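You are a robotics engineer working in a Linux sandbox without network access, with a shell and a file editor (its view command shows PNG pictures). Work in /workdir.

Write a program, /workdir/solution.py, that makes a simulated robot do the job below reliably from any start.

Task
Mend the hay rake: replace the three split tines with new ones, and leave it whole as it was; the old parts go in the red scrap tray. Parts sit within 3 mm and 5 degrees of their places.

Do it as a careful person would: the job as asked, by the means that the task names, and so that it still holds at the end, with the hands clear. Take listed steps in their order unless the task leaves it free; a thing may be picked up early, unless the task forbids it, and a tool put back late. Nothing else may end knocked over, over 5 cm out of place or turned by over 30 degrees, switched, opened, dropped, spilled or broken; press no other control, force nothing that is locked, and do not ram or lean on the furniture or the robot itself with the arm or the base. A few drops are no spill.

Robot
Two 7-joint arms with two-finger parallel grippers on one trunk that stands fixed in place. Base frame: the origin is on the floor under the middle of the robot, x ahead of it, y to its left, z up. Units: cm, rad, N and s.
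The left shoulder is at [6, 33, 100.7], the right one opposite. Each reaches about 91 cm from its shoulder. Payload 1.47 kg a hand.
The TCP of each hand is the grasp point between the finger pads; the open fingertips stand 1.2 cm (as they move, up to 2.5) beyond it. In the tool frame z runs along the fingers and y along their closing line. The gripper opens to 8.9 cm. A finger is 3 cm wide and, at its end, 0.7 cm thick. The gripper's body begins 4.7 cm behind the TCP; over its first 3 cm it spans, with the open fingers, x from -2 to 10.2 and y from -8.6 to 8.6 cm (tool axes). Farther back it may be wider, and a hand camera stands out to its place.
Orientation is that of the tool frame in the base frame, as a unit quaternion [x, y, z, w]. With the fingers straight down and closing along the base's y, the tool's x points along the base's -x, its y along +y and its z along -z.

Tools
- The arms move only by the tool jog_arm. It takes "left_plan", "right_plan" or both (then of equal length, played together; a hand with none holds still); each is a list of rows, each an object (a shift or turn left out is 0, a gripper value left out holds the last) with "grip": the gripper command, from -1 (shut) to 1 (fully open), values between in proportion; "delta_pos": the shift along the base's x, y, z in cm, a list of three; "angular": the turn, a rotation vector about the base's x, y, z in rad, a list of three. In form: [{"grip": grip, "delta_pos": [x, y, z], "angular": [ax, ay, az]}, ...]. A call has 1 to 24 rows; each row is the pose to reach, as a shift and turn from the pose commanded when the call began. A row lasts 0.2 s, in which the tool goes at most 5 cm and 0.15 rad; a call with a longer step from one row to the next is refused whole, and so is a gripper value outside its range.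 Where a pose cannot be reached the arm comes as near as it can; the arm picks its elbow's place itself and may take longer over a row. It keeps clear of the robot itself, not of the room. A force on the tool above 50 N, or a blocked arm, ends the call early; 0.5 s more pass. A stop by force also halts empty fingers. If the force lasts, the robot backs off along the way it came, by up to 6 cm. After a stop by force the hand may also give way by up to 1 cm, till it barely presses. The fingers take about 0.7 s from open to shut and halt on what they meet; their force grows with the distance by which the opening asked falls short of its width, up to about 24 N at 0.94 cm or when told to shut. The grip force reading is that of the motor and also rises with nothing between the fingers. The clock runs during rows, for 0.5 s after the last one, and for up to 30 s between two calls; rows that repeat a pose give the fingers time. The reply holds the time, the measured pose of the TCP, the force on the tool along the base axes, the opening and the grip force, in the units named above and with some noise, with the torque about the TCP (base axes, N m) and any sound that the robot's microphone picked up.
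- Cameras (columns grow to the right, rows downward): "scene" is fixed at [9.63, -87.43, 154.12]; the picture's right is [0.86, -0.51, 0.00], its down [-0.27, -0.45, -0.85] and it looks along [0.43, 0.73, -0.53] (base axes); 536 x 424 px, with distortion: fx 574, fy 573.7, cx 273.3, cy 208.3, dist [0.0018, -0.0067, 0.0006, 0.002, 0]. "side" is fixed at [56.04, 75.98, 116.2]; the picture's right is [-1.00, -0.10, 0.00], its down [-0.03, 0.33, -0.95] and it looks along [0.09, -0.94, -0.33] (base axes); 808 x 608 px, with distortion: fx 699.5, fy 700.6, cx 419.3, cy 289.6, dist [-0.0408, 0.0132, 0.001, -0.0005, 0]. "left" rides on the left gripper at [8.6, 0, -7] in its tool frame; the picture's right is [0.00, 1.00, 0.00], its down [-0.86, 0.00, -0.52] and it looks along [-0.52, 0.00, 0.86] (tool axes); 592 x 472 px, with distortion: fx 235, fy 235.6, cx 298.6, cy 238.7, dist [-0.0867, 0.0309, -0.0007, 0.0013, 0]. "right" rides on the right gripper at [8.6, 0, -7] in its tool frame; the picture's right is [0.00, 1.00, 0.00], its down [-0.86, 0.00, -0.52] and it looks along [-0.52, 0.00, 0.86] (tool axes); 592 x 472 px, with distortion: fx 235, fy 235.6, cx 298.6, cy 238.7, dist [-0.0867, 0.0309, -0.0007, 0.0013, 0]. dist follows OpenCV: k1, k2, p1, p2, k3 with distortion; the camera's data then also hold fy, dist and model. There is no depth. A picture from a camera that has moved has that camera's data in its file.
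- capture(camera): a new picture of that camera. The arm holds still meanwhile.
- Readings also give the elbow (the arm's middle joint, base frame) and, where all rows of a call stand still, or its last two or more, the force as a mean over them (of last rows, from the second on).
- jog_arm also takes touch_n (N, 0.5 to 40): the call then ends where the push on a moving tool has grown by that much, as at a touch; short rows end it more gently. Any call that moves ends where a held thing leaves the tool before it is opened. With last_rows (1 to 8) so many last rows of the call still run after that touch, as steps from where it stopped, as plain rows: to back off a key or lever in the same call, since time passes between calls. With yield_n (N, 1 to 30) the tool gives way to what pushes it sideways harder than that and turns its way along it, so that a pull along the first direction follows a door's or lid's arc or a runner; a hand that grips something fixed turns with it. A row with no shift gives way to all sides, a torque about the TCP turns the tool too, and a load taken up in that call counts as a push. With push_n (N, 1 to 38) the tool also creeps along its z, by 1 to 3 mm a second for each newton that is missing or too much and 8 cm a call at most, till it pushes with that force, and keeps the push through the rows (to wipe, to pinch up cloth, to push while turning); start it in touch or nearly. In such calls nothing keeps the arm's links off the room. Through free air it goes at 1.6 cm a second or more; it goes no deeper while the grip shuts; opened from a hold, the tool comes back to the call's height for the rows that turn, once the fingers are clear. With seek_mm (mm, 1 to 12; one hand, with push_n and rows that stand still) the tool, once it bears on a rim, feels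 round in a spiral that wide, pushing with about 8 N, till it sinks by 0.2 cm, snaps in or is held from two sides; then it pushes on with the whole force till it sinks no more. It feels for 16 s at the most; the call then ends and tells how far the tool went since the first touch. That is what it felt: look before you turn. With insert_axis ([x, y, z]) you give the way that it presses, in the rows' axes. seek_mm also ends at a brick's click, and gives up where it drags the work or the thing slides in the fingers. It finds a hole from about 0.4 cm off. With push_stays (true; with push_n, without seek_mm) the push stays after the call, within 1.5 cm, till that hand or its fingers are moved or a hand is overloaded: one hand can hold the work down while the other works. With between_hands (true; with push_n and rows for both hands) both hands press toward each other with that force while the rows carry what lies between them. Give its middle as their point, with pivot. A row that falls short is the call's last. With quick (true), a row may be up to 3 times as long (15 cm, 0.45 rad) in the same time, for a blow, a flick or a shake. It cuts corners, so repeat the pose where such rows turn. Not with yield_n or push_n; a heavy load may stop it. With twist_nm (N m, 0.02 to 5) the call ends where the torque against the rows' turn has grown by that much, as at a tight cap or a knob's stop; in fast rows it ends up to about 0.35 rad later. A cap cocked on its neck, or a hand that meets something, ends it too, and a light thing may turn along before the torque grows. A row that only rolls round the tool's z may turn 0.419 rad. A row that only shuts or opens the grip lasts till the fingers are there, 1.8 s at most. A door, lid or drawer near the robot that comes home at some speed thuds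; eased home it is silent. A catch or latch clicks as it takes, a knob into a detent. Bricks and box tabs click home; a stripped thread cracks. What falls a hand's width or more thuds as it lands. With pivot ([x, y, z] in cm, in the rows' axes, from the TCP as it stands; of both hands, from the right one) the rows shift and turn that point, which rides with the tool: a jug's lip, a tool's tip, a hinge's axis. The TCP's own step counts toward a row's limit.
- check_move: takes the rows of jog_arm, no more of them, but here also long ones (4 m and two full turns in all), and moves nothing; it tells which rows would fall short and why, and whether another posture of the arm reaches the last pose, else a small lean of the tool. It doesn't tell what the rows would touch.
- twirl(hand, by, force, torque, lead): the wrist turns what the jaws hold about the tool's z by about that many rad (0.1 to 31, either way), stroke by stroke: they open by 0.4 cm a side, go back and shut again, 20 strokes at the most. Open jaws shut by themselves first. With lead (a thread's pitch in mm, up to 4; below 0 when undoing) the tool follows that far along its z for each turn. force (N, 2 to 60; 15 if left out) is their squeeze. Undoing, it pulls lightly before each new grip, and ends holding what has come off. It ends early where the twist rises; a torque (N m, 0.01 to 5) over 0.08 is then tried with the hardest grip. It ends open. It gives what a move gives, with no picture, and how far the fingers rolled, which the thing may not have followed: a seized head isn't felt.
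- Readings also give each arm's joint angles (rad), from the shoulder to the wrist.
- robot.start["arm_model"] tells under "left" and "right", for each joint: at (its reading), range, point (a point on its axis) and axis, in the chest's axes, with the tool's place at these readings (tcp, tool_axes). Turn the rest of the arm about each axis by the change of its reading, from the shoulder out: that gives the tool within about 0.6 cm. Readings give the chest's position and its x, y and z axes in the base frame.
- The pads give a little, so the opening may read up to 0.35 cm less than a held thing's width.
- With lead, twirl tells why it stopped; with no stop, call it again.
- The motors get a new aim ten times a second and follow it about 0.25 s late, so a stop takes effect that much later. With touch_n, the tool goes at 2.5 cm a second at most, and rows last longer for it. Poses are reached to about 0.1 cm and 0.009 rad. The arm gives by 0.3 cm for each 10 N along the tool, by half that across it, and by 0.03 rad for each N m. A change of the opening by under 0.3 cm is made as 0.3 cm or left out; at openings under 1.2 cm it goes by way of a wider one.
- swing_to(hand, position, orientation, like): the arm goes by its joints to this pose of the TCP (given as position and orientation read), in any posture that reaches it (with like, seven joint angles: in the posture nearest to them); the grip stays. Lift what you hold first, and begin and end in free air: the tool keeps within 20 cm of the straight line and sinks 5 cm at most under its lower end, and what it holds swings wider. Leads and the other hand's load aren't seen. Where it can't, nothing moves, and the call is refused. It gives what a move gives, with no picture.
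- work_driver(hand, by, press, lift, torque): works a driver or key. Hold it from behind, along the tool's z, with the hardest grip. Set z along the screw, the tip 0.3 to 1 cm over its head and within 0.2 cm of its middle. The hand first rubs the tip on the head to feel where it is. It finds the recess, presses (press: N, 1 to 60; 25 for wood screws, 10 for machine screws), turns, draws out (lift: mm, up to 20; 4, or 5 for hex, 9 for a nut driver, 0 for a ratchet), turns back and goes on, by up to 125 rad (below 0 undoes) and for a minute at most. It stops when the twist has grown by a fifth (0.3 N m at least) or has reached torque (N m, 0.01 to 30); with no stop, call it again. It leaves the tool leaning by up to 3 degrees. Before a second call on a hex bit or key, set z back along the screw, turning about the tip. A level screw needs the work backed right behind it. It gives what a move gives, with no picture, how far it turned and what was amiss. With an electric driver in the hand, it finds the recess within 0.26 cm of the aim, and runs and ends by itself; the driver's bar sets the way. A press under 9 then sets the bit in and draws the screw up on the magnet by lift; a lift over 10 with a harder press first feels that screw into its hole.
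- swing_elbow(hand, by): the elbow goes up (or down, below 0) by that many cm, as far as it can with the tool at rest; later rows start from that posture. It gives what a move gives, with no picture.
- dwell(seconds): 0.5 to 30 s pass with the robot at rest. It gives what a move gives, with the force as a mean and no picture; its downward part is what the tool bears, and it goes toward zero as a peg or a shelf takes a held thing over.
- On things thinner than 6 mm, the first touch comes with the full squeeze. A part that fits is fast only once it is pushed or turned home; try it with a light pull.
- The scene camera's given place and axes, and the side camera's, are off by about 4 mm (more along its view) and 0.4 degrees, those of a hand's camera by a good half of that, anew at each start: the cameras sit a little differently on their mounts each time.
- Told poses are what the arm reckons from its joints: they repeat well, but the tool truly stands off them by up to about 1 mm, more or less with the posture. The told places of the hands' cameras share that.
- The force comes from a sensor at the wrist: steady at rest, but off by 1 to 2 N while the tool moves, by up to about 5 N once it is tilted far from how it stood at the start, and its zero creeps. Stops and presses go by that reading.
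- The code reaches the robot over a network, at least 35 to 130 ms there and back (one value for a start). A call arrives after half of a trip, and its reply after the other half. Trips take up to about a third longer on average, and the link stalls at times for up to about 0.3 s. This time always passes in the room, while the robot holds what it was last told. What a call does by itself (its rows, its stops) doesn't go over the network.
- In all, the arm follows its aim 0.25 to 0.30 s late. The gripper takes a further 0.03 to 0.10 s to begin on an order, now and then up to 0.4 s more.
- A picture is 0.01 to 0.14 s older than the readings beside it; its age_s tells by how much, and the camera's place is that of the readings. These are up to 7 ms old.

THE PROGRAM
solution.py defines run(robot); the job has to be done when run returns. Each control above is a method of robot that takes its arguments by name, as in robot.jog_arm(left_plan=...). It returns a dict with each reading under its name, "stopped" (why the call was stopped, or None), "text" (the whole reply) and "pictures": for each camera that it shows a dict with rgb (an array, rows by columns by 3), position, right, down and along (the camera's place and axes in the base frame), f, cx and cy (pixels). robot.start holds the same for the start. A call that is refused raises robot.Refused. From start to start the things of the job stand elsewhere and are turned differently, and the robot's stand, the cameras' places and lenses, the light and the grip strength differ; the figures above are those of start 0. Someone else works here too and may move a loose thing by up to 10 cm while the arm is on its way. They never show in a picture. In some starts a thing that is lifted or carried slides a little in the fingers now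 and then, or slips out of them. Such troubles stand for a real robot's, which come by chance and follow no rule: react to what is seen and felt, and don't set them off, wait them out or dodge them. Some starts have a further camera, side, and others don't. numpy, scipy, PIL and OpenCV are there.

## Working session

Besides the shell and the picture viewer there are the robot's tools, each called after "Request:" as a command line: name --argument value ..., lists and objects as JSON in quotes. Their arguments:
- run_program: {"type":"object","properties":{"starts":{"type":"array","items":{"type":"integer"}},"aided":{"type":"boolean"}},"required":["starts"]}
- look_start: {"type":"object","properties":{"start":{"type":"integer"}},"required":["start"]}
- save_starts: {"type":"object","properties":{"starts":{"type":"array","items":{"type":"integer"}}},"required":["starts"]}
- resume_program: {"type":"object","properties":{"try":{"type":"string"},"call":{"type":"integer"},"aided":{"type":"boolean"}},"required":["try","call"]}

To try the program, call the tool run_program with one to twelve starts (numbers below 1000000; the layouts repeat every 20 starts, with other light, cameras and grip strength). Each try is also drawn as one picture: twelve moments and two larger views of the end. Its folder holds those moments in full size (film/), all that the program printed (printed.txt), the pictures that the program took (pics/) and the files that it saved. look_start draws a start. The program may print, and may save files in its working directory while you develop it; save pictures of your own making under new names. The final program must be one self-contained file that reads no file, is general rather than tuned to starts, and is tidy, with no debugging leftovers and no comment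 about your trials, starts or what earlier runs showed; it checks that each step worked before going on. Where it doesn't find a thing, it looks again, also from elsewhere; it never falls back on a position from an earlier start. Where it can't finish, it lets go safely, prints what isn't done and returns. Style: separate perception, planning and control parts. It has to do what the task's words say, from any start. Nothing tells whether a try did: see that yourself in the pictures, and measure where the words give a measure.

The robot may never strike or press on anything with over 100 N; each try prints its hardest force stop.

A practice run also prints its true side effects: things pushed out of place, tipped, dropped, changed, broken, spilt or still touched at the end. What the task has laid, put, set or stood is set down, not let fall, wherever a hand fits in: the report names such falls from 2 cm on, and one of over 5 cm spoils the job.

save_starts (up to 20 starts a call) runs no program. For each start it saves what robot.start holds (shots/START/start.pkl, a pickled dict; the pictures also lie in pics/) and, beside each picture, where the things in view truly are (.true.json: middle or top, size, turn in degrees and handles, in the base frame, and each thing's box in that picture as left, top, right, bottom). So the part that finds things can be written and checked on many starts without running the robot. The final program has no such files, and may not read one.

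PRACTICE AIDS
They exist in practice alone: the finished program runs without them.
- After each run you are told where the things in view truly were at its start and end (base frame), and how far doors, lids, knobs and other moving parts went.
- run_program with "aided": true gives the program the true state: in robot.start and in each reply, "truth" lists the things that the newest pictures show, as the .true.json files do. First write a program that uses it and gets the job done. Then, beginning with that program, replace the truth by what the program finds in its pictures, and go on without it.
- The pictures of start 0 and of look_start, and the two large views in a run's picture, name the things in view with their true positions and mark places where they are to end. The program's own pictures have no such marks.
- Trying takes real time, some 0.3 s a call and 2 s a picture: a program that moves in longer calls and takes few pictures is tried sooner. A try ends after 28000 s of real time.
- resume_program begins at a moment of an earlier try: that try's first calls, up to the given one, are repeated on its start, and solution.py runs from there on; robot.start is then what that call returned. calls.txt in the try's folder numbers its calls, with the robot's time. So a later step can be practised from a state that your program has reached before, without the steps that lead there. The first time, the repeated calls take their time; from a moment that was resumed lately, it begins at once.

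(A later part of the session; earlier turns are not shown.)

```bash
cd /workdir/dev && sed -n 1,290p p4_job.py
```

```text
# ------------------------------------------------------------------------------------- the job

SURVEYS = (((26, 22), (11, 0)), ((38, 45), (0, -15)))      # pairs of (y, azimuth in degrees)
TRIES, MOST_STEPS = 4, 70                                  # how often one step may fail; steps in all
# Where the foot is tried next if it meets the beam: (ahead, aside) from where the hole was seen.
PECKS = ((0, 0), (-0.3, 0), (0.4, 0), (0.1, 0.3), (0.1, -0.3), (0.8, 0), (-0.6, 0), (1.2, 0), (-0.95, 0))


@dataclass(eq=False)
class Stray:
    """A tine that has left the hand: where it is taken to be, and whether it was seen there."""
    tine: Tine
    seen: bool = False
    tried: list = field(default_factory=list)       # the slants at which the hand has gone at it


class Job:
    """What is known of the bench, and the steps that mend the rake."""

    def __init__(self, robot):
        self.station = Station(robot)
        self.arms = {hand: Arm(self.station, hand) for hand in HANDS}
        self.arm = self.arms["left"]            # the arm at work; the other one is parked
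        self.held = self.taken_at = None        # the tine in its fingers, and where it was gripped
        self.rake = self.tray = self.leaflet = None
        self.seats, self.holes = [], {}         # what is in each hole; holes as seen from near by
        self.spares, self.block = [], []        # new tines in the block; the block's holes
        self.scrap, self.scrapped = np.zeros((0, 2)), 0     # where the tray is covered; by how many
        self.bumps = []                         # places in the tray where the hand met something
        self.strays, self.failures, self.checked = [], Counter(), False

    # -- keeping track

    def holes_with(self, *states):
        return [index for index, state in enumerate(self.seats) if state in states]

    def lying(self):
        return [stray.tine for stray in self.strays if stray.seen]

    def new_strays(self):
        return sum(not stray.tine.split for stray in self.strays)

    def rake_shape(self, but=None):
        return rake_balls(self.rake, set(self.holes_with("sound", "split", "set")) - {but})

    def obstacles(self, seat=None, tine=None):
        """All that is on the bench, as balls; but for the tine in that seat, and that tine."""
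        parts = [self.rake_shape(seat), block_balls(self.block), tray_balls(self.tray)]
        parts += [tine_balls(other) for other in self.spares + self.lying() if other is not tine]
        return np.vstack(parts + ([leaflet_balls(self.leaflet)] if self.leaflet else []))

    def in_tray(self, points):
        return (np.abs(self.tray.local(points)) < TRAY_OUTER).all()

    def in_block(self, tine):
        return any(np.linalg.norm(tine.foot - hole) < 1.5 for hole in self.block)

    def note_stray(self):
        self.strays.insert(0, Stray(self.arm.pose.to_base(self.held)))
        self.held = None

    def use(self, hand):
        for other in HANDS:
            if other != hand:
                self.arms[other].park()
        self.arm = self.arms[hand]
        return self.arm

    def choose(self, plan, usual, what):
        """Plans a step for the usual hand, and for the other one if that is hard; takes the better."""
        options = [(cost, (usual, way)) for cost, way in plan(self.arms[usual])]
        if all(cost > 3 for cost, _ in options):
            other, = set(HANDS) - {usual}
            options += [(cost + 2, (other, way)) for cost, way in plan(self.arms[other])]
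        hand, way = cheapest(options, what)
        return self.use(hand), way

    # -- looking

    def view(self):
        """A new picture, without the tine in the hand."""
        view = self.arm.view()
        return view.without(tine_balls(view.pose.to_base(self.held))) if self.held else view

    def past_rake(self, views):
        return [view.without(self.rake_shape()) for view in views]

    def look_across(self, stations):
        views = []
        for hand in sorted(HANDS, key=lambda hand: hand != self.arm.hand):
            arm = self.use(hand)
            arm.set_opening(FULL_OPENING)
            for y, azimuth in stations:
                arm.travel(survey_pose(hand, y, azimuth * DEG))
                if not arm.mount_error.any():
                    arm.mount_error = find_mount_error([arm.view()])
                views.append(arm.view())
        return views

    def look_down(self, target):
        """Pictures of a place on the bench from above; with the hand at work if it holds a tine."""
        def plan(arm):
            free = arm is self.arm or not self.held
            return plan_looks(arm, at_height(target, BENCH_Z), self.obstacles()) if free else []

        arm, poses = self.choose(plan, self.arm.hand, "look there")
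        views = []
        for pose in poses:
            arm.travel(pose)
            if not (self.held or views):
                arm.set_opening(FULL_OPENING)
            views.append(self.view())
        return views

    def survey(self):
        """Finds the rake, its split tines, the tray, the spares and the leaflet."""
        views = []
        for stations in SURVEYS:
            views += self.look_across(stations)
            self.rake = find_rake(views)
            if self.rake:
                self.seats = [seat_state(views, self.rake, index) for index in range(RAKE_TINES)]
                rest = self.past_rake(views)
                self.tray, self.leaflet = find_tray(rest), find_leaflet(rest)
                self.note_spares(find_spares(rest))
                if self.tray and self.spares and len(self.holes_with("sound")) == RAKE_TINES - SPLIT_TINES:
                    return
        if not (self.rake and self.tray):
            raise Trouble("the rake or the red tray is not to be seen")

    def note_spares(self, spares):
        """Keeps the block's empty holes in mind for as long as the block has not been moved."""
        if not all(map(self.in_block, spares)):
            self.block = [spare.foot for spare in spares]
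        self.spares = spares

    def check_tray(self, view):
        """Whether the tray is where it was; finds it again if it is not."""
        before, self.tray = self.tray, fit_tray(self.past_rake([view]), self.tray) or self.look_for_tray()
        corners = [rim_points(tray, TRAY_OUTER, 0) for tray in (before, self.tray)]
        return np.abs(corners[0] - corners[1]).max() < 0.7

    def look_for_tray(self):
        tray = find_tray(self.past_rake(self.look_down(self.tray.middle)))
        if tray is None:
            raise Trouble("the red tray is no longer to be seen")
        return tray.moved((0, 0, math.pi * round((self.tray.angle - tray.angle) / math.pi)))

    def count_scrap(self, views):
        """Whether pictures from above show one more tine in the tray than before."""
        scrap = tray_contents(self.past_rake(views), self.tray)
        note("scrap", len(self.scrap), len(scrap))
        more = len(scrap) - len(self.scrap) > 0.3 * TINE_CELLS
        if more:
            self.scrap, self.scrapped = scrap, self.scrapped + 1
        return more

    def check_held(self):
        """Looks how the tine sits in the fingers; returns the picture without it."""
        if not self.arm.holds:
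            raise Trouble("the tine is no longer in the hand")
        view = self.arm.view()
        self.held = find_held(view, self.held) or self.held
        return view.without(tine_balls(view.pose.to_base(self.held)))

    # -- the steps

    def grip(self, tine):
        self.arm.set_opening(0)
        if not self.arm.holds:
            raise Trouble("the fingers did not close on the tine")
        self.taken_at = self.arm.pose
        self.held = self.taken_at.to_tool(tine).centred()
        for step in self.failures:              # what went wrong in an earlier grip counts no more
            if step[0] in ("discard", "insert", "turn_over"):
                self.failures[step] = 0

    def lift(self):
        self.arm.go(self.arm.pose.shifted(3 * UP), step=0.5)
        self.arm.go(self.arm.pose.shifted(5 * UP), step=1.5)
        self.check_held()

    def carry(self, pose, then):
        """Travels to a pose with the held tine clear of the rake, however far it hangs down."""
        height = RAKE_FOOT + TINE_LENGTH + np.linalg.norm(self.held.foot) + 3
        self.arm.travel(pose, [then], max(TRAVEL_Z, height))

    def pull(self, index):
        """Draws a split tine out of the beam."""
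        arm, azimuth = self.choose(lambda arm: plan_pull(arm, self.rake, index, self.obstacles(index)),
                                   "right", "reach a split tine")
        pose = pull_pose(self.rake.seat(index), azimuth)
        arm.set_opening(GRIP_OPENING)
        arm.travel(pose.backed(7).shifted(7 * UP), then=[pose.backed(5), pose])
        views = [arm.view()]
        arm.go(pose.backed(5))
        views.append(arm.view())
        near, _ = fit_rake(views, self.rake, [other for other in self.holes_with("sound", "split")
                                              if abs(other - index) <= 1])
        self.seats[index] = seat_state(views, near, index)
        if self.seats[index] != "split":
            raise Trouble("from near by, that is no split tine")
        pose = pull_pose(near.seat(index), azimuth)
        arm.go(pose.backed(4), pose, step=1, touch_n=8)
        arm.settle(pose)
        rest = arm.force()
        self.grip(Tine(near.seat(index).foot, UP, split=True))
        arm.ease(rest, pose.axes.T[1:2])
        twist = 4 * DEG * self.failures["pull", index]
        self.station.sounds.clear()
        arm.jog([{"delta_pos": [0, 0, 0.11 * row], "angular": [0, 0, twist * math.sin(row * math.pi / 6)]}
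                 for row in range(1, 13)], pivot=at_height(near.seat(index).foot - pose.point, 0).tolist())
        if not self.station.heard("pop") and rest[2] - arm.force()[2] > 5:
            self.held = None
            raise Trouble("the split tine sits too tight")
        self.seats[index] = "nothing"
        arm.go(arm.pose.shifted(3.2 * UP), step=0.5)
        if find_hole([self.view()], near.seat(index).foot) is None and not self.station.heard("pop"):
            self.seats[index], self.held = "split", None
            raise Trouble("the split tine stayed in its hole")

    def lower(self, pose):
        """Lowers the hand till it touches; returns how far above that pose this was."""
        stopped = self.arm.follow([pose.shifted(-0.8 * UP)], step=0.2, touch_n=3)
        if not self.arm.holds:
            raise Trouble(f"the tine is no longer in the hand ({stopped})")
        return self.arm.pose.point[2] - pose.point[2]

    def let_go(self):
        """Leaves a held tine lying, and lifts the hand; the tine counts as a stray until it is seen."""
        self.arm.set_opening(RELEASE_OPENING)
        self.note_stray()
        self.station.call("dwell", seconds=1.5)             # it comes to rest between the fingers
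        self.arm.shift(2 * UP, 0.4)
        self.arm.go(self.arm.pose.raised_to(TRAVEL_Z))
        self.arm.set_opening(FULL_OPENING)

    def discard(self):
        """Lays the split tine in the hand flat in the tray."""
        def over_tray():
            scrap = balls(self.tray.point(*np.vstack([self.scrap, *self.bumps]).T, TRAY_FLOOR + 0.9), 0.4)
            pose = cheapest(plan_lay(arm, self.tray, self.held, scrap, self.obstacles()), "reach the tray")
            self.carry(pose.raised_to(TRAVEL_Z), pose)
            return pose

        arm = self.arm
        over_tray()
        self.check_tray(self.check_held())
        pose = over_tray()
        arm.go(pose.shifted(12 * UP))
        arm.go(pose.shifted(3 * UP), step=1, touch_n=6)
        if not self.check_tray(self.view()):
            raise Trouble("the tray has been moved")
        if self.lower(pose) > (0.8 if len(self.bumps) < 2 else 3.2):
            self.bumps.append(self.tray.local(pose.point))
            raise Trouble("the hand met something before it was down")
        self.bumps = []
        self.let_go()
        if self.count_scrap([arm.view()]):
            self.strays.pop(0)

    def take_spare(self, index):
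        """Lifts a new tine out of the block, in a grip that suits the hole of that number."""
        def plan(arm):
            return [(cost, (spare, *grip)) for spare in self.spares
                    for cost, grip in plan_pick(arm, spare, self.rake.seat(index), self.obstacles(tine=spare),
                                                self.obstacles(tine=spare))]

        if not self.spares:
            stations = SURVEYS[self.failures["take_spare", index] // 2]
            self.note_spares(find_spares(self.past_rake(self.look_across(stations))))
        arm, (spare, azimuth, tilt) = self.choose(plan, "left", "get a new tine")
        arm.set_opening(GRIP_OPENING)
        arm.travel(pick_pose(spare, azimuth, tilt).shifted(14 * UP), then=[pick_pose(spare, azimuth, tilt)])
        for rise in (8, 0):
            self.note_spares(find_spares(self.past_rake([arm.view()]), self.spares))
            same = [other for other in self.spares if np.linalg.norm(other.foot - spare.foot) < 1.5]
            if not same:
                raise Trouble("the new tine is not where it was")
            spare = same[0]
            pose = pick_pose(spare, azimuth, tilt)
            if clearance([pose], GRIP_OPENING, self.obstacles(tine=spare)) < 0:
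                raise Trouble("there is less room round the new tine than it seemed")
            arm.go(Pose(at_height(pose.point, arm.pose.point[2] - 1), pose.axes), pose.shifted(rise * UP),
                   step=1, touch_n=6)
        arm.settle(pose)
        self.grip(spare)
        self.spares = [other for other in self.spares if other is not spare]
        self.lift()
```

```bash
cd /workdir/dev && sed -n 291,560p p4_job.py
```

```text
    def insert(self, index):
        """Sets the new tine in the hand into an empty hole, and lets it go there."""
        arm, seat = self.arm, self.rake.seat(index)
        azimuth = cheapest(plan_insert(arm, seat, self.held, self.obstacles()), "reach the hole")
        pose = upright_pose(self.held, seat.foot, azimuth)
        self.carry(pose.shifted(10 * UP), pose)
        views = [self.check_held()]
        arm.go(upright_pose(self.held, seat.at(6), azimuth), step=1, touch_n=5)
        hole = find_hole(views + [self.view()], seat.foot)
        if hole is None:
            raise Trouble("the empty hole is not to be seen")
        self.holes[index] = at_height(hole, RAKE_FOOT)
        self.station.sounds.clear()
        self.peck(self.holes[index], azimuth)
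        arm.set_opening(RELEASE_OPENING + 0.6)
        self.seats[index], self.held = "sound" if self.station.heard("snap") else "set", None
        arm.go(arm.pose.shifted(9 * UP))

    def peck(self, foot, azimuth):
        """Tries the held tine at a hole and round it till it sinks in.

        Where its foot meets the beam instead, the height of that touch tells how far it juts out.
        """
        arm, pecks, rest = self.arm, list(PECKS), self.arm.force()
        for _ in PECKS:
            aim = Oblong(foot, azimuth).point(*pecks[0], RAKE_FOOT)
            home = upright_pose(self.held, aim, azimuth)
            over = home.shifted((TENON_LENGTH + 1.5) * UP)
            if not arm.follow([over], step=1, touch_n=4):
                arm.settle(over)
            proud = self.sink(home, rest)
            if proud < 1.3:
                return
            arm.shift(2.5 * UP, 0.5)
            if abs(proud - TENON_LENGTH) > 0.4:
                self.held = lengthened(self.held, proud - TENON_LENGTH)
            else:
                pecks.pop(0)
        raise Trouble("the new tine does not go into the hole")

    def sink(self, home, rest):
        """Lowers a held tine, giving way to the hole's wall; returns how far above home it stops."""
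        arm = self.arm
        for push in (3, 5, 5, 5, 5, 5):
            arm.shift((home.point[2] - 0.6 - arm.pose.point[2]) * UP, 0.2, touch_n=push)
            proud = arm.pose.point[2] - home.point[2]
            note("proud", proud)
            if not arm.holds:
                raise Trouble("the tine is no longer in the hand")
            if proud < 0.5 or arm.reading("contact_force")[2] - rest[2] > 12:
                break
            if not arm.ease(rest, np.eye(3)[:2]) and push > 3:
                break
        return proud

    def press(self, index):
        """Presses a tine that stands in its hole with the shut fingertips till it snaps home."""
        seat = Tine(self.holes.get(index, self.rake.seat(index).foot), UP)
        arm, pose = self.choose(lambda arm: plan_press(arm, seat), self.arm.hand, "press the tine")
        arm.travel(pose.shifted(6 * UP), then=[pose], height=pose.point[2] + 6)
        tine, support = fit_tine([arm.view()], seat, np.diag([0.05, 0.05, 0.5]), 0.01 * np.eye(3)[:2], TENON_LENGTH)
        note("standing", support, tine.foot - seat.foot, tine.axis)
        if support < 0.5:
            self.seats[index] = "nothing"
            self.strays.append(Stray(seat))
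            raise Trouble("the new tine does not stand in its hole")
        pose = Pose(at_height(tine.at(TINE_LENGTH), pose.point[2]), pose.axes)
        arm.set_opening(0)
        arm.settle(pose.shifted(2.5 * UP))
        rest = arm.force()
        self.station.sounds.clear()
        arm.shift(-3 * UP, 0.15, touch_n=4)
        for _ in range(25):
            push, proud = arm.reading("contact_force")[2] - rest[2], arm.pose.point[2] - pose.point[2]
            if self.station.heard("snap") or push > 38 or proud < -0.6:
                break
            arm.jog([{"delta_pos": [0, 0, -0.2]}] * 3)
        note("pressed", push, proud, self.station.sounds)
        arm.shift(6 * UP)
        if not (self.station.heard("snap") or (push > 38 and proud < 0.25)):
            raise Trouble("the new tine did not go home")
        self.seats[index] = "sound"

    # -- fallen tines

    def search(self, stray):
        """Looks for a tine that has left the hand: where it fell first, then farther off."""
        lost, tries = stray.tine, self.failures["search", stray]
        if lost.split and self.count_scrap(self.look_down(self.tray.middle)):
            return self.strays.remove(stray)
        along = self.rake.local(lost.middle)[0]
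        place = (lost.middle, None, self.rake.point(along, 12, 0), self.rake.point(along, -10, 0))[tries]
        views = self.look_across(SURVEYS[0]) if place is None else self.look_down(place)
        if self.stands_again(views, lost):
            return self.strays.remove(stray)
        for rough in self.loose_in(views, lost, 35)[:3]:
            near = place is not None and np.linalg.norm(rough.middle[:2] - place[:2]) < 10
            for tine in [rough] if near else self.loose_in(self.look_down(rough.middle), rough, 6):
                stray.tine, stray.seen = tine, True
                return None
        raise Trouble("a fallen tine is not to be seen")

    def stands_again(self, views, lost):
        """Whether a tine that left the hand has dropped into a hole of the rake or of the block."""
        for index in self.holes_with("nothing"):
            state = seat_state(views, self.rake, index)
            if state == ("split" if lost.split else "sound") and segment_gap(lost, self.rake.seat(index)) < 12:
                self.seats[index] = "split" if lost.split else "set"
                return True
        spares = [] if lost.split else find_spares(self.past_rake(views), self.spares)
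        spares = [spare for spare in spares if self.in_block(spare)]
        if not spares or len(spares) + self.new_strays() <= len(self.holes_with("nothing", "split")):
            return False
        self.spares = spares
        return True

    def loose_in(self, views, lost, reach):
        """The tines like a lost one that pictures show near it, but for those already known."""
        self.tray = fit_tray(self.past_rake(views), self.tray) or self.tray
        known = [self.rake_shape()] + [tine_balls(tine) for tine in self.spares + self.lying()]
        known += [leaflet_balls(self.leaflet) + [0, 0, 0, 0.5]] if self.leaflet else []
        found = find_loose([view.without(np.vstack(known)) for view in views], lost.split, lost.middle, reach)
        return [tine for tine in found if not (tine.split and self.in_tray(tine.at([0.5, TINE_LENGTH - 0.5])))]

    def gather(self, stray):
        """Picks a fallen tine up, or else rolls it into the open.

        A new one is gripped, if it can be, so that it can be stood upright.
        """
        def plan(arm):
            options = [] if tine.split else plan_gather(arm, tine, floor, UPRIGHT_SLANTS, obstacles)
            options += [(cost + detour, way) for cost, way in plan_gather(arm, tine, floor, OTHER_SLANTS, obstacles)]
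            options = [(cost + 2 * stray.tried.count(way.slant), way) for cost, way in options]
            return options + [(cost + detour + 2.5, way) for cost, way in plan_roll(arm, tine, floor, obstacles)
                              if len(stray.tried) < 2 * TRIES]

        tine, obstacles = stray.tine, within(self.obstacles(tine=stray.tine), stray.tine.middle, 35)
        floor, detour = TRAY_FLOOR if self.in_tray(tine.middle) else BENCH_Z, 0 if tine.split else 5
        arm, way = self.choose(plan, "right" if tine.split else self.arm.hand, "grip the fallen tine")
        note("grip", arm.hand, way)
        stray.seen = False
        stray.tried.append(way.slant)
        tine = self.close_in(stray, way, floor)
        pose, depth = way.pose(tine, floor)
        arm.go(pose.shifted(6 * UP), pose.shifted(2 * UP), step=1, touch_n=5)
        arm.settle(pose.shifted(2 * UP))
        touched = arm.follow([pose.shifted(-0.5 * UP * (depth < 1))], step=0.12, touch_n=2.5)
        note("gather height", arm.pose.point - pose.point)
        if isinstance(way, Roll):
            arm.shift(way.stroke(tine), 0.2, push_n=4)
            arm.shift(UP, 0.15)
            arm.go(arm.pose.raised_to(TRAVEL_Z))
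            return
        if touched:
            arm.shift(0.12 * UP)
        self.grip(tine)
        self.strays.remove(stray)
        arm.shift(way_from_under(self.rake, tine) + 0.3 * UP, 0.4, touch_n=8)
        self.lift()

    def close_in(self, stray, way, floor):
        """Comes down to a little above a fallen tine; returns it as it is seen from there."""
        arm, tine = self.arm, stray.tine
        pose, _ = way.pose(tine, floor)
        arm.set_opening(FULL_OPENING)
        arm.travel(pose.raised_to(TRAVEL_Z), then=[pose])
        views = [arm.view()]
        arm.set_opening(way.opening)
        arm.go(pose.shifted(7 * UP), step=1.5, touch_n=6)
        views = self.past_rake(views + [arm.view()])
        seen, support = fit_loose(views, tine, floor)
        note("close", support, seen.middle - tine.middle, seen.axis @ tine.axis, foot_first(views, seen))
        if support < 0.55:
            raise Trouble("the fallen tine is not where it seemed")
        if seen.axis @ tine.axis < 0 and not tine.split and foot_first(views, seen) > 0.4:
            stray.tine, stray.seen = seen, True
            raise Trouble("the fallen tine lies the other way round")
        return seen if seen.axis @ tine.axis > 0 else seen.reversed()

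    def turn_over(self):
        """Lays a tine on the bench whose grip does not serve, to take it again."""
        pose = cheapest(plan_turn_over(self.arm, self.rake, self.held, self.obstacles()), "lay the tine down")
        self.carry(pose.shifted(14 * UP), pose)
        self.arm.go(pose.shifted(2 * UP), step=1, touch_n=6)
        self.lower(pose)
        self.let_go()

    # -- the order of things

    def check(self):
        """Looks the finished work over, and notes what is amiss."""
        views = self.look_across(SURVEYS[0])
        for index in self.holes_with("sound"):
            self.seats[index] = seat_state(views, self.rake, index)
        self.checked = True

    def next_step(self):
        """The step that is due, as (name, arguments...); None if nothing more can be done."""
        empty = self.holes_with("nothing")[::-1]
        if self.held and self.held.split:
            due = [("discard",), ("turn_over",)]
        elif self.held:
            due = [("insert", index) for index in empty if -15 * DEG < slant_of(self.held) < 58 * DEG]
            due += [("turn_over",)]
        else:
            due = [("press", index) for index in self.holes_with("set")]
            strays = [("gather" if stray.seen else "search", stray) for stray in self.strays]
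            due += [step for step in strays if self.failures[step] < TRIES / 2]
            due += [("pull", index) for index in self.holes_with("split")]
            due += [("take_spare", index) for index in empty[self.new_strays():]]
            due += strays + [("check",)] * (not self.checked)
        return next((step for step in due if self.failures[step] < TRIES), None)

    def come_free(self):
        """After a step has gone wrong: notes a tine that has fallen, and lifts the hand clear."""
        arm = self.arm
        if self.held and not arm.holds:
            self.note_stray()
        if not self.held:
            arm.set_opening(max(arm.opening, RELEASE_OPENING))
        arm.follow([arm.pose.raised_to(TRAVEL_Z)], step=1.5)

    def mend(self):
        self.survey()
        for _ in range(MOST_STEPS):
            step = self.next_step()
            note("STEP", step)
            if step is None:
                break
            try:
                getattr(self, step[0])(*step[1:])
                self.failures[step] = 0
            except (Trouble, self.station.robot.Refused) as trouble:
                print(f"{step[0]}: {trouble}")
                note("TROUBLE", trouble)
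                self.failures[step] += 1
                self.come_free()

    def leave(self):
        """Puts a tine that is still in the hand back where it was taken, and parks both arms."""
        if self.held:
            self.arm.travel(self.taken_at.shifted(4 * UP), then=[self.taken_at])
            self.arm.follow([self.taken_at], step=0.2, touch_n=4)
            self.arm.set_opening(RELEASE_OPENING)
        for arm in self.arms.values():
            arm.park()

    def undone(self):
        words = {"set": "a tine that is not home", "split": "a split tine", "nothing": "no tine"}
        left = [f"hole {index + 1} holds {words[self.seats[index]]}" for index in self.holes_with(*words)]
        if self.scrapped < SPLIT_TINES:
            left.append(f"only {self.scrapped} of the split tines are in the tray")
        return left


def run(robot):
    job = Job(robot)
    for part in (job.mend, job.leave):
        try:
            part()
        except (Trouble, robot.Refused) as trouble:
            print(f"Stopped: {trouble}")
    print("Not done: " + "; ".join(job.undone()) if job.undone() else "The rake is mended.")
```

Request:
run_program --starts '[120,121,122,123,124,125,126,127,128,129,130,131]'

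```text
start 120: the program ran to its end; ended at 466 s after 295 calls; force stops 0; side effects: none; picture: runs/014_start120/film.png
truly, at the start (base frame, cm): ash tine middle [62.9, 19.7, 82.5], turned -94.0 degrees; ash tine middle [79.2, 21.6, 80.3], turned -78.0 degrees; ash tine middle [62.1, 8.5, 82.5], turned -94.0 degrees; ash tine middle [61.7, 2.9, 82.5], turned -94.0 degrees; ash tine middle [61.3, -2.6, 82.5], turned -94.0 degrees; ash tine middle [80.2, 16.7, 80.3], turned -78.0 degrees; ash tine middle [81.3, 11.8, 80.3], turned -78.0 degrees; ash tine middle [60.0, -19.4, 82.5], turned -94.0 degrees; ash tine middle [59.6, -25.0, 82.5], turned -94.0 degrees; split tine middle [62.5, 14.1, 82.5], turned -94.0 degrees; split tine middle [60.8, -8.2, 82.5], turned -94.0 degrees; split tine middle [60.4, -13.8, 82.5], turned -94.0 degrees; red scrap tray top [74.4, -15.7, 74.4], turned 98.0 degrees
truly, at the end (base frame, cm): ash tine middle [62.9, 19.7, 82.5], turned -94.0 degrees; ash tine middle [60.4, -13.8, 82.5], turned -120.0 degrees; ash tine middle [62.1, 8.5, 82.5], turned -94.0 degrees; ash tine middle [61.7, 2.9, 82.5], turned -94.0 degrees; ash tine middle [61.3, -2.6, 82.5], turned -94.0 degrees; ash tine middle [60.8, -8.2, 82.5], turned -102.0 degrees; ash tine middle [62.5, 14.1, 82.5], turned -107.0 degrees; ash tine middle [60.0, -19.4, 82.5], turned -94.0 degrees; ash tine middle [59.6, -25.0, 82.5], turned -94.0 degrees; split tine middle [75.8, -18.2, 75.1], turned 179.0 degrees; split tine middle [71.9, -13.5, 75.1], turned -172.0 degrees; split tine middle [77.7, -12.9, 75.1], turned 179.0 degrees; red scrap tray top [74.4, -15.6, 74.4], turned 98.0 degrees
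take_spare: there is less room round the new tine than it seemed
The rake is mended.

start 121: the program ran to its end; ended at 362 s after 242 calls; force stops 0; side effects: none; picture: runs/014_start121/film.png
truly, at the start (base frame, cm): ash tine middle [53.7, 31.3, 82.5], turned -96.0 degrees; ash tine middle [67.5, 43.1, 80.3], turned -74.0 degrees; ash tine middle [52.6, 20.2, 82.5], turned -96.0 degrees; ash tine middle [52.0, 14.6, 82.5], turned -96.0 degrees; ash tine middle [51.5, 9.0, 82.5], turned -96.0 degrees; ash tine middle [68.9, 38.3, 80.3], turned -74.0 degrees; ash tine middle [70.3, 33.5, 80.3], turned -74.0 degrees; ash tine middle [49.8, -7.7, 82.5], turned -96.0 degrees; ash tine middle [49.2, -13.2, 82.5], turned -96.0 degrees; split tine middle [53.2, 25.8, 82.5], turned -96.0 degrees; split tine middle [50.9, 3.5, 82.5], turned -96.0 degrees; split tine middle [50.4, -2.1, 82.5], turned -96.0 degrees; red scrap tray top [59.9, -22.0, 74.4], turned -96.0 degrees; red scrap tray middle [59.9, -22.0, 75.5], turned -96.0 degrees; hay rake leaflet middle [85.4, -1.3, 87.3], turned -102.0 degrees
truly, at the end (base frame, cm): ash tine middle [53.7, 31.3, 82.5], turned -96.0 degrees; ash tine middle [53.2, 25.8, 82.5], turned -111.0 degrees; ash tine middle [52.6, 20.2, 82.5], turned -96.0 degrees; ash tine middle [52.0, 14.6, 82.5], turned -96.0 degrees; ash tine middle [51.5, 9.0, 82.5], turned -96.0 degrees; ash tine middle [50.4, -2.1, 82.5], turned -86.0 degrees; ash tine middle [50.9, 3.5, 82.5], turned -108.0 degrees; ash tine middle [49.8, -7.7, 82.5], turned -96.0 degrees; ash tine middle [49.2, -13.2, 82.5], turned -96.0 degrees; split tine middle [60.5, -24.4, 75.1], turned 174.0 degrees; split tine middle [57.7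, -19.1, 75.1], turned 175.0 degrees; split tine middle [63.5, -19.7, 75.1], turned 175.0 degrees; red scrap tray top [60.0, -21.9, 74.4], turned -96.0 degrees
The rake is mended.

start 122: the program ran to its end; ended at 583 s after 373 calls; force stops 0; side effects: none; picture: runs/014_start122/film.png
truly, at the start (base frame, cm): ash tine middle [48.0, 31.7, 82.5], turned -85.0 degrees; ash tine middle [61.9, 46.4, 80.3], turned -77.0 degrees; ash tine middle [49.0, 20.5, 82.5], turned -85.0 degrees; ash tine middle [49.5, 15.0, 82.5], turned -85.0 degrees; ash tine middle [50.0, 9.4, 82.5], turned -85.0 degrees; ash tine middle [63.1, 41.5, 80.3], turned -77.0 degrees; ash tine middle [64.2, 36.7, 80.3], turned -77.0 degrees; ash tine middle [51.5, -7.4, 82.5], turned -85.0 degrees; ash tine middle [52.0, -12.9, 82.5], turned -85.0 degrees; split tine middle [48.5, 26.1, 82.5], turned -85.0 degrees; split tine middle [50.5, 3.8, 82.5], turned -85.0 degrees; split tine middle [51.0, -1.8, 82.5], turned -85.0 degrees; red scrap tray top [64.1, -19.5, 74.4], turned -85.0 degrees; tine block middle [63.1, 41.5, 75.5], turned -77.0 degrees; red scrap tray middle [64.1, -19.5, 75.5], turned -85.0 degrees
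truly, at the end (base frame, cm): ash tine middle [48.0, 31.7, 82.5], turned -85.0 degrees; ash tine middle [48.5, 26.1, 82.5], turned -95.0 degrees; ash tine middle [49.0, 20.5, 82.5], turned -85.0 degrees; ash tine middle [49.5, 15.0, 82.5], turned -85.0 degrees; ash tine middle [50.0, 9.4, 82.5], turned -85.0 degrees; ash tine middle [69.8, 4.2, 74.7], turned -179.0 degrees; ash tine middle [50.5, 3.8, 82.5], turned 76.0 degrees; ash tine middle [51.5, -7.4, 82.5], turned -85.0 degrees; ash tine middle [52.0, -12.9, 82.5], turned -85.0 degrees; split tine middle [63.5, -22.0, 75.1], turned -177.0 degrees; split tine middle [61.1, -17.2, 75.1], turned -175.0 degrees; split tine middle [66.5, -16.7, 75.1], turned -177.0 degrees; red scrap tray top [64.2, -19.5, 74.4], turned -85.0 degrees; tine block middle [63.1, 41.5, 75.5], turned -77.0 degrees
insert: the left hand did not get there (stopped in row 16 (left hand): the held thing left the tool; the commanded pose is now the measured one)
search: a fallen tine is not to be seen
search: a fallen tine is not to be seen
insert: the left hand did not get there (stopped in row 16 (left hand): the held thing left the tool; the commanded pose is now the measured one)
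turn_over: the left hand did not get there (stopped in row 4 (left hand): the held thing left the tool; the commanded pose is now the measured one)
gather: there is no way to grip the fallen tine
gather: there is no way to grip the fallen tine
gather: there is no way to grip the fallen tine
gather: there is no way to grip the fallen tine
Not done: hole 3 holds no tine

start 123: the program ran to its end; ended at 553 s after 358 calls; force stops 0; side effects: none; picture: runs/014_start123/film.png
truly, at the start (base frame, cm): ash tine middle [49.0, 37.7, 82.5], turned -89.0 degrees; ash tine middle [67.3, 44.8, 80.3], turned -99.0 degrees; ash tine middle [49.1, 26.5, 82.5], turned -89.0 degrees; ash tine middle [49.2, 20.9, 82.5], turned -89.0 degrees; ash tine middle [49.3, 15.3, 82.5], turned -89.0 degrees; ash tine middle [66.6, 39.8, 80.3], turned -99.0 degrees; ash tine middle [65.8, 34.9, 80.3], turned -99.0 degrees; ash tine middle [49.6, -1.5, 82.5], turned -89.0 degrees; ash tine middle [49.6, -7.1, 82.5], turned -89.0 degrees; split tine middle [49.1, 32.1, 82.5], turned -89.0 degrees; split tine middle [49.4, 9.7, 82.5], turned -89.0 degrees; split tine middle [49.5, 4.1, 82.5], turned -89.0 degrees; red scrap tray top [61.3, -14.5, 74.4], turned -89.0 degrees; red scrap tray middle [61.3, -14.5, 75.5], turned -89.0 degrees
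truly, at the end (base frame, cm): ash tine middle [49.0, 37.7, 82.5], turned -89.0 degrees; ash tine middle [49.4, 9.7, 82.5], turned -108.0 degrees; ash tine middle [49.1, 26.5, 82.5], turned -89.0 degrees; ash tine middle [49.2, 20.9, 82.5], turned -89.0 degrees; ash tine middle [49.3, 15.3, 82.5], turned -89.0 degrees; ash tine middle [69.3, 1.5, 74.7], turned -23.0 degrees; ash tine middle [49.1, 32.1, 82.5], turned -98.0 degrees; ash tine middle [49.6, -1.5, 82.5], turned -89.0 degrees; ash tine middle [49.6, -7.1, 82.5], turned -89.0 degrees; split tine middle [61.2, -17.0, 75.1], turned -179.0 degrees; split tine middle [58.8, -11.9, 75.1], turned -179.0 degrees; split tine middle [64.3, -11.9, 75.1], turned -180.0 degrees; red scrap tray top [61.3, -14.5, 74.4], turned -89.0 degrees; tine block middle [66.6, 39.8, 75.5], turned -99.0 degrees
insert: the left hand did not get there (stopped in row 14 (left hand): the held thing left the tool; the commanded pose is now the measured one)
search: a fallen tine is not to be seen
search: a fallen tine is not to be seen
search: a fallen tine is not to be seen
search: a fallen tine is not to be seen
Not done: hole 3 holds no tine

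start 124: the program ran to its end; ended at 362 s after 237 calls; force stops 0; side effects: none; picture: runs/014_start124/film.png
truly, at the start (base frame, cm): ash tine middle [45.9, 24.7, 82.5], turned -93.0 degrees; ash tine middle [53.8, 40.9, 80.3], turned -75.0 degrees; ash tine middle [45.4, 13.5, 82.5], turned -93.0 degrees; ash tine middle [45.1, 8.0, 82.5], turned -93.0 degrees; ash tine middle [44.8, 2.4, 82.5], turned -93.0 degrees; ash tine middle [55.1, 36.1, 80.3], turned -75.0 degrees; ash tine middle [56.4, 31.3, 80.3], turned -75.0 degrees; ash tine middle [44.1, -14.4, 82.5], turned -93.0 degrees; ash tine middle [43.8, -20.0, 82.5], turned -93.0 degrees; split tine middle [45.6, 19.1, 82.5], turned -93.0 degrees; split tine middle [44.6, -3.2, 82.5], turned -93.0 degrees; split tine middle [44.3, -8.8, 82.5], turned -93.0 degrees; red scrap tray top [54.9, -28.1, 74.4], turned -93.0 degrees; red scrap tray middle [54.9, -28.1, 75.5], turned -93.0 degrees; tine block middle [55.1, 36.1, 75.5], turned -75.0 degrees; hay rake leaflet middle [77.5, -0.1, 87.3], turned -100.0 degrees
truly, at the end (base frame, cm): ash tine middle [45.9, 24.7, 82.5], turned -93.0 degrees; ash tine middle [45.6, 19.1, 82.5], turned -95.0 degrees; ash tine middle [45.4, 13.5, 82.5], turned -93.0 degrees; ash tine middle [45.1, 8.0, 82.5], turned -93.0 degrees; ash tine middle [44.8, 2.4, 82.5], turned -93.0 degrees; ash tine middle [44.6, -3.2, 82.5], turned -92.0 degrees; ash tine middle [44.3, -8.8, 82.5], turned -80.0 degrees; ash tine middle [44.1, -14.4, 82.5], turned -93.0 degrees; ash tine middle [43.8, -20.0, 82.5], turned -93.0 degrees; split tine middle [54.1, -30.5, 75.1], turned 174.0 degrees; split tine middle [57.4, -25.7, 75.1], turned 177.0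 degrees; split tine middle [51.9, -25.5, 75.1], turned 178.0 degrees; red scrap tray top [54.9, -28.1, 74.4], turned -93.0 degrees; tine block middle [55.1, 36.1, 75.5], turned -75.0 degrees; red scrap tray middle [54.9, -28.1, 75.5], turned -93.0 degrees
The rake is mended.

start 125: the program ran to its end; ended at 489 s after 327 calls; force stops 0; side effects: none; picture: runs/014_start125/film.png
truly, at the start (base frame, cm): ash tine middle [49.9, 33.1, 82.5], turned -92.0 degrees; ash tine middle [56.8, 44.6, 80.3], turned -61.0 degrees; ash tine middle [49.5, 21.9, 82.5], turned -92.0 degrees; ash tine middle [49.3, 16.3, 82.5], turned -92.0 degrees; ash tine middle [49.1, 10.7, 82.5], turned -92.0 degrees; ash tine middle [59.2, 40.2, 80.3], turned -61.0 degrees; ash tine middle [61.5, 35.8, 80.3], turned -61.0 degrees; ash tine middle [48.4, -6.0, 82.5], turned -92.0 degrees; ash tine middle [48.2, -11.6, 82.5], turned -92.0 degrees; split tine middle [49.7, 27.5, 82.5], turned -92.0 degrees; split tine middle [48.9, 5.1, 82.5], turned -92.0 degrees; split tine middle [48.7, -0.5, 82.5], turned -92.0 degrees; red scrap tray top [59.5, -19.7, 74.4], turned -92.0 degrees; red scrap tray middle [59.5, -19.7, 75.5], turned -92.0 degrees; hay rake leaflet middle [81.3, -2.7, 87.3], turned -101.0 degrees; tine block middle [59.2, 40.2, 75.5], turned -61.0 degrees
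truly, at the end (base frame, cm): ash tine middle [49.9, 33.1, 82.5], turned -92.0 degrees; ash tine middle [49.7, 27.5, 82.5], turned -101.0 degrees; ash tine middle [49.5, 21.9, 82.5], turned -92.0 degrees; ash tine middle [49.3, 16.3, 82.5], turned -92.0 degrees; ash tine middle [49.1, 10.7, 82.5], turned -92.0 degrees; ash tine middle [48.9, 5.1, 82.5], turned -96.0 degrees; ash tine middle [48.7, -0.5, 82.5], turned -154.0 degrees; ash tine middle [48.4, -6.0, 82.5], turned -92.0 degrees; ash tine middle [48.2, -11.6, 82.5], turned -92.0 degrees; split tine middle [58.2, -22.0, 75.1], turned 178.0 degrees; split tine middle [56.4, -17.0, 75.1], turned 176.0 degrees; split tine middle [62.0, -17.1, 75.1], turned 179.0 degrees; red scrap tray top [59.5, -19.6, 74.4], turned -92.0 degrees; tine block middle [59.1, 40.2, 75.5], turned -61.0 degrees
insert: the left hand did not get there (stopped in row 13 (left hand): the held thing left the tool; the commanded pose is now the measured one)
search: a fallen tine is not to be seen
The rake is mended.

start 126: the program ran to its end; ended at 383 s after 250 calls; force stops 0; side effects: none; picture: runs/014_start126/film.png
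truly, at the start (base frame, cm): ash tine middle [48.2, 28.5, 82.5], turned -87.0 degrees; ash tine middle [56.1, 34.8, 80.3], turned -50.0 degrees; ash tine middle [48.8, 17.3, 82.5], turned -87.0 degrees; ash tine middle [49.1, 11.7, 82.5], turned -87.0 degrees; ash tine middle [49.3, 6.1, 82.5], turned -87.0 degrees; ash tine middle [59.4, 31.0, 80.3], turned -50.0 degrees; ash tine middle [62.6, 27.2, 80.3], turned -50.0 degrees; ash tine middle [50.2, -10.6, 82.5], turned -87.0 degrees; ash tine middle [50.5, -16.2, 82.5], turned -87.0 degrees; split tine middle [48.5, 22.9, 82.5], turned -87.0 degrees; split tine middle [49.6, 0.5, 82.5], turned -87.0 degrees; split tine middle [49.9, -5.1, 82.5], turned -87.0 degrees; red scrap tray top [62.3, -23.3, 74.4], turned -87.0 degrees; tine block middle [59.4, 31.0, 75.5], turned -50.0 degrees; red scrap tray middle [62.3, -23.3, 75.5], turned -87.0 degrees
truly, at the end (base frame, cm): ash tine middle [48.2, 28.5, 82.5], turned -87.0 degrees; ash tine middle [48.5, 22.9, 82.5], turned -95.0 degrees; ash tine middle [48.8, 17.3, 82.5], turned -87.0 degrees; ash tine middle [49.1, 11.7, 82.5], turned -87.0 degrees; ash tine middle [49.3, 6.1, 82.5], turned -87.0 degrees; ash tine middle [49.6, 0.5, 82.5], turned -94.0 degrees; ash tine middle [49.9, -5.1, 82.5], turned -44.0 degrees; ash tine middle [50.2, -10.6, 82.5], turned -87.0 degrees; ash tine middle [50.5, -16.2, 82.5], turned -87.0 degrees; split tine middle [61.9, -25.8, 75.1], turned -178.0 degrees; split tine middle [59.2, -20.8, 75.1], turned -177.0 degrees; split tine middle [65.2, -20.5, 75.1], turned -178.0 degrees; red scrap tray top [62.3, -23.3, 74.4], turned -87.0 degrees; tine block middle [59.4, 31.0, 75.5], turned -50.0 degrees
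take_spare: there is less room round the new tine than it seemed
The rake is mended.

start 127: the program ran to its end; ended at 362 s after 237 calls; force stops 0; side effects: none; picture: runs/014_start127/film.png
truly, at the start (base frame, cm): ash tine middle [53.1, 22.1, 82.5], turned -96.0 degrees; ash tine middle [62.1, 29.7, 80.3], turned -88.0 degrees; ash tine middle [51.9, 10.9, 82.5], turned -96.0 degrees; ash tine middle [51.2, 5.4, 82.5], turned -96.0 degrees; ash tine middle [50.6, -0.2, 82.5], turned -96.0 degrees; ash tine middle [62.2, 24.7, 80.3], turned -88.0 degrees; ash tine middle [62.4, 19.8, 80.3], turned -88.0 degrees; ash tine middle [48.7, -16.9, 82.5], turned -96.0 degrees; ash tine middle [48.1, -22.4, 82.5], turned -96.0 degrees; split tine middle [52.5, 16.5, 82.5], turned -96.0 degrees; split tine middle [50.0, -5.7, 82.5], turned -96.0 degrees; split tine middle [49.4, -11.3, 82.5], turned -96.0 degrees; red scrap tray top [58.7, -31.3, 74.4], turned -96.0 degrees; red scrap tray middle [58.7, -31.3, 75.5], turned -96.0 degrees; tine block middle [62.2, 24.7, 75.5], turned -88.0 degrees
truly, at the end (base frame, cm): ash tine middle [53.1, 22.1, 82.5], turned -96.0 degrees; ash tine middle [49.4, -11.3, 82.5], turned -121.0 degrees; ash tine middle [51.9, 10.9, 82.5], turned -96.0 degrees; ash tine middle [51.2, 5.4, 82.5], turned -96.0 degrees; ash tine middle [50.6, -0.2, 82.5], turned -96.0 degrees; ash tine middle [52.5, 16.5, 82.5], turned -109.0 degrees; ash tine middle [50.0, -5.7, 82.5], turned -107.0 degrees; ash tine middle [48.7, -16.9, 82.5], turned -96.0 degrees; ash tine middle [48.1, -22.4, 82.5], turned -96.0 degrees; split tine middle [58.0, -33.6, 75.1], turned 174.0 degrees; split tine middle [61.4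, -28.9, 75.1], turned 173.0 degrees; split tine middle [55.7, -28.3, 75.1], turned 173.0 degrees; red scrap tray top [58.7, -31.3, 74.4], turned -96.0 degrees; red scrap tray middle [58.7, -31.3, 75.5], turned -96.0 degrees; tine block middle [62.2, 24.7, 75.5], turned -88.0 degrees
The rake is mended.

start 128: the program ran to its end; ended at 510 s after 315 calls; force stops 0; side effects: none; picture: runs/014_start128/film.png
truly, at the start (base frame, cm): ash tine middle [44.0, 21.6, 82.5], turned -92.0 degrees; ash tine middle [62.3, 21.2, 80.3], turned -76.0 degrees; ash tine middle [43.7, 10.4, 82.5], turned -92.0 degrees; ash tine middle [43.5, 4.8, 82.5], turned -92.0 degrees; ash tine middle [43.4, -0.8, 82.5], turned -92.0 degrees; ash tine middle [63.5, 16.4, 80.3], turned -76.0 degrees; ash tine middle [64.8, 11.6, 80.3], turned -76.0 degrees; ash tine middle [42.9, -17.6, 82.5], turned -92.0 degrees; ash tine middle [42.7, -23.2, 82.5], turned -92.0 degrees; split tine middle [43.8, 16.0, 82.5], turned -92.0 degrees; split tine middle [43.2, -6.4, 82.5], turned -92.0 degrees; split tine middle [43.0, -12.0, 82.5], turned -92.0 degrees; red scrap tray top [54.0, -31.1, 74.4], turned -92.0 degrees; red scrap tray middle [54.0, -31.1, 75.5], turned -92.0 degrees; tine block middle [63.5, 16.4, 75.5], turned -76.0 degrees
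truly, at the end (base frame, cm): ash tine middle [44.0, 21.6, 82.5], turned -92.0 degrees; ash tine middle [43.8, 16.0, 82.5], turned 151.0 degrees; ash tine middle [43.7, 10.4, 82.5], turned -92.0 degrees; ash tine middle [43.5, 4.8, 82.5], turned -92.0 degrees; ash tine middle [43.4, -0.8, 82.5], turned -92.0 degrees; ash tine middle [43.2, -6.4, 82.5], turned -100.0 degrees; ash tine middle [43.0, -12.0, 82.5], turned -57.0 degrees; ash tine middle [42.9, -17.6, 82.5], turned -92.0 degrees; ash tine middle [42.7, -23.2, 82.5], turned -92.0 degrees; split tine middle [53.4, -33.5, 75.1], turned 178.0 degrees; split tine middle [56.3, -28.5, 75.1], turned 179.0 degrees; split tine middle [49.7, -28.3, 75.1], turned -3.0 degrees; red scrap tray top [54.0, -31.1, 74.4], turned -92.0 degrees; red scrap tray middle [54.0, -31.1, 75.5], turned -92.0 degrees
insert: the left hand did not get there (stopped in row 8 (left hand): the held thing left the tool; the commanded pose is now the measured one)
The rake is mended.

start 129: the program ran to its end; ended at 381 s after 235 calls; force stops 0; side effects: none; picture: runs/014_start129/film.png
truly, at the start (base frame, cm): ash tine middle [46.0, 29.0, 82.5], turned -86.0 degrees; ash tine middle [60.0, 44.5, 80.3], turned -113.0 degrees; ash tine middle [46.8, 17.8, 82.5], turned -86.0 degrees; ash tine middle [47.3, 12.2, 82.5], turned -86.0 degrees; ash tine middle [47.7, 6.6, 82.5], turned -86.0 degrees; ash tine middle [58.0, 39.9, 80.3], turned -113.0 degrees; ash tine middle [56.0, 35.3, 80.3], turned -113.0 degrees; ash tine middle [49.0, -10.1, 82.5], turned -86.0 degrees; ash tine middle [49.4, -15.7, 82.5], turned -86.0 degrees; split tine middle [46.4, 23.4, 82.5], turned -86.0 degrees;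 split tine middle [48.1, 1.0, 82.5], turned -86.0 degrees; split tine middle [48.6, -4.5, 82.5], turned -86.0 degrees; red scrap tray top [61.5, -22.4, 74.4], turned -86.0 degrees; red scrap tray middle [61.5, -22.4, 75.5], turned -86.0 degrees; tine block middle [58.0, 39.9, 75.5], turned -113.0 degrees; hay rake leaflet middle [80.3, 9.0, 87.3], turned -78.0 degrees
truly, at the end (base frame, cm): ash tine middle [46.0, 29.0, 82.5], turned -86.0 degrees; ash tine middle [48.1, 1.0, 82.5], turned -123.0 degrees; ash tine middle [46.8, 17.8, 82.5], turned -86.0 degrees; ash tine middle [47.3, 12.2, 82.5], turned -86.0 degrees; ash tine middle [47.7, 6.6, 82.5], turned -86.0 degrees; ash tine middle [46.4, 23.4, 82.5], turned -114.0 degrees; ash tine middle [48.6, -4.5, 82.5], turned -128.0 degrees; ash tine middle [49.0, -10.1, 82.5], turned -86.0 degrees; ash tine middle [49.4, -15.7, 82.5], turned -86.0 degrees; split tine middle [61.6, -25.1, 75.1], turned -177.0 degrees; split tine middle [58.9, -20.2, 75.1], turned -176.0 degrees; split tine middle [63.7, -19.8, 75.1], turned -176.0 degrees; red scrap tray top [61.6, -22.4, 74.4], turned -86.0 degrees; tine block middle [58.0, 39.9, 75.5], turned -113.0 degrees
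The rake is mended.

start 130: the program ran to its end; ended at 506 s after 328 calls; force stops 0; side effects: none; picture: runs/014_start130/film.png
truly, at the start (base frame, cm): ash tine middle [54.5, 30.2, 82.5], turned -87.0 degrees; ash tine middle [69.4, 28.8, 80.3], turned -68.0 degrees; ash tine middle [55.1, 19.0, 82.5], turned -87.0 degrees; ash tine middle [55.4, 13.4, 82.5], turned -87.0 degrees; ash tine middle [55.7, 7.9, 82.5], turned -87.0 degrees; ash tine middle [71.3, 24.1, 80.3], turned -68.0 degrees; ash tine middle [73.2, 19.5, 80.3], turned -68.0 degrees; ash tine middle [56.7, -8.9, 82.5], turned -87.0 degrees; ash tine middle [57.0, -14.5, 82.5], turned -87.0 degrees; split tine middle [54.8, 24.6, 82.5], turned -87.0 degrees; split tine middle [56.1, 2.3, 82.5], turned -87.0 degrees; split tine middle [56.4, -3.3, 82.5], turned -87.0 degrees; red scrap tray top [68.8, -21.5, 74.4], turned -87.0 degrees
truly, at the end (base frame, cm): ash tine middle [54.5, 30.2, 82.5], turned -87.0 degrees; ash tine middle [54.8, 24.6, 82.5], turned -93.0 degrees; ash tine middle [55.1, 19.0, 82.5], turned -87.0 degrees; ash tine middle [55.4, 13.4, 82.5], turned -87.0 degrees; ash tine middle [55.7, 7.9, 82.5], turned -87.0 degrees; ash tine middle [56.4, -3.3, 82.5], turned -57.0 degrees; ash tine middle [56.1, 2.3, 82.5], turned -127.0 degrees; ash tine middle [56.7, -8.9, 82.5], turned -87.0 degrees; ash tine middle [57.0, -14.5, 82.5], turned -87.0 degrees; split tine middle [69.2, -24.0, 75.1], turned -177.0 degrees; split tine middle [71.9, -18.9, 75.1], turned -175.0 degrees; split tine middle [66.3, -19.2, 75.1], turned -177.0 degrees; red scrap tray top [68.8, -21.5, 74.4], turned -87.0 degrees
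insert: the left hand did not get there (stopped in row 15 (left hand): the held thing left the tool; the commanded pose is now the measured one)
gather: the left hand did not get there (stopped in row 4 (left hand): the held thing left the tool; the commanded pose is now the measured one)
The rake is mended.

start 131: the program ran to its end; ended at 367 s after 242 calls; force stops 0; side effects: none; picture: runs/014_start131/film.png
truly, at the start (base frame, cm): ash tine middle [42.4, 25.3, 82.5], turned -85.0 degrees; ash tine middle [51.0, 41.1, 80.3], turned -89.0 degrees; ash tine middle [43.3, 14.1, 82.5], turned -85.0 degrees; ash tine middle [43.8, 8.5, 82.5], turned -85.0 degrees; ash tine middle [44.2, 3.0, 82.5], turned -85.0 degrees; ash tine middle [51.1, 36.1, 80.3], turned -89.0 degrees; ash tine middle [51.2, 31.1, 80.3], turned -89.0 degrees; ash tine middle [45.6, -13.8, 82.5], turned -85.0 degrees; ash tine middle [46.1, -19.4, 82.5], turned -85.0 degrees; split tine middle [42.8, 19.7, 82.5], turned -85.0 degrees; split tine middle [44.7, -2.6, 82.5], turned -85.0 degrees; split tine middle [45.1, -8.2, 82.5], turned -85.0 degrees; red scrap tray top [58.1, -26.0, 74.4], turned -85.0 degrees; red scrap tray middle [58.1, -26.0, 75.5], turned -85.0 degrees; tine block middle [51.1, 36.1, 75.5], turned -89.0 degrees; hay rake leaflet middle [73.6, 14.7, 87.3], turned -90.0 degrees
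truly, at the end (base frame, cm): ash tine middle [42.4, 25.3, 82.5], turned -85.0 degrees; ash tine middle [44.7, -2.6, 82.5], turned -98.0 degrees; ash tine middle [43.3, 14.1, 82.5], turned -85.0 degrees; ash tine middle [43.8, 8.5, 82.5], turned -85.0 degrees; ash tine middle [44.2, 3.0, 82.5], turned -85.0 degrees; ash tine middle [42.8, 19.7, 82.5], turned -93.0 degrees; ash tine middle [45.1, -8.2, 82.5], turned -91.0 degrees; ash tine middle [45.6, -13.8, 82.5], turned -85.0 degrees; ash tine middle [46.1, -19.4, 82.5], turned -85.0 degrees; split tine middle [57.0, -28.4, 75.1], turned -174.0 degrees; split tine middle [60.6, -23.2, 75.1], turned -176.0 degrees; split tine middle [54.6, -23.6, 75.1], turned -178.0 degrees; red scrap tray top [58.1, -26.0, 74.4], turned -85.0 degrees; tine block middle [51.1, 36.1, 75.5], turned -89.0 degrees; red scrap tray middle [58.1, -26.0, 75.5], turned -85.0 degrees
The rake is mended.
```

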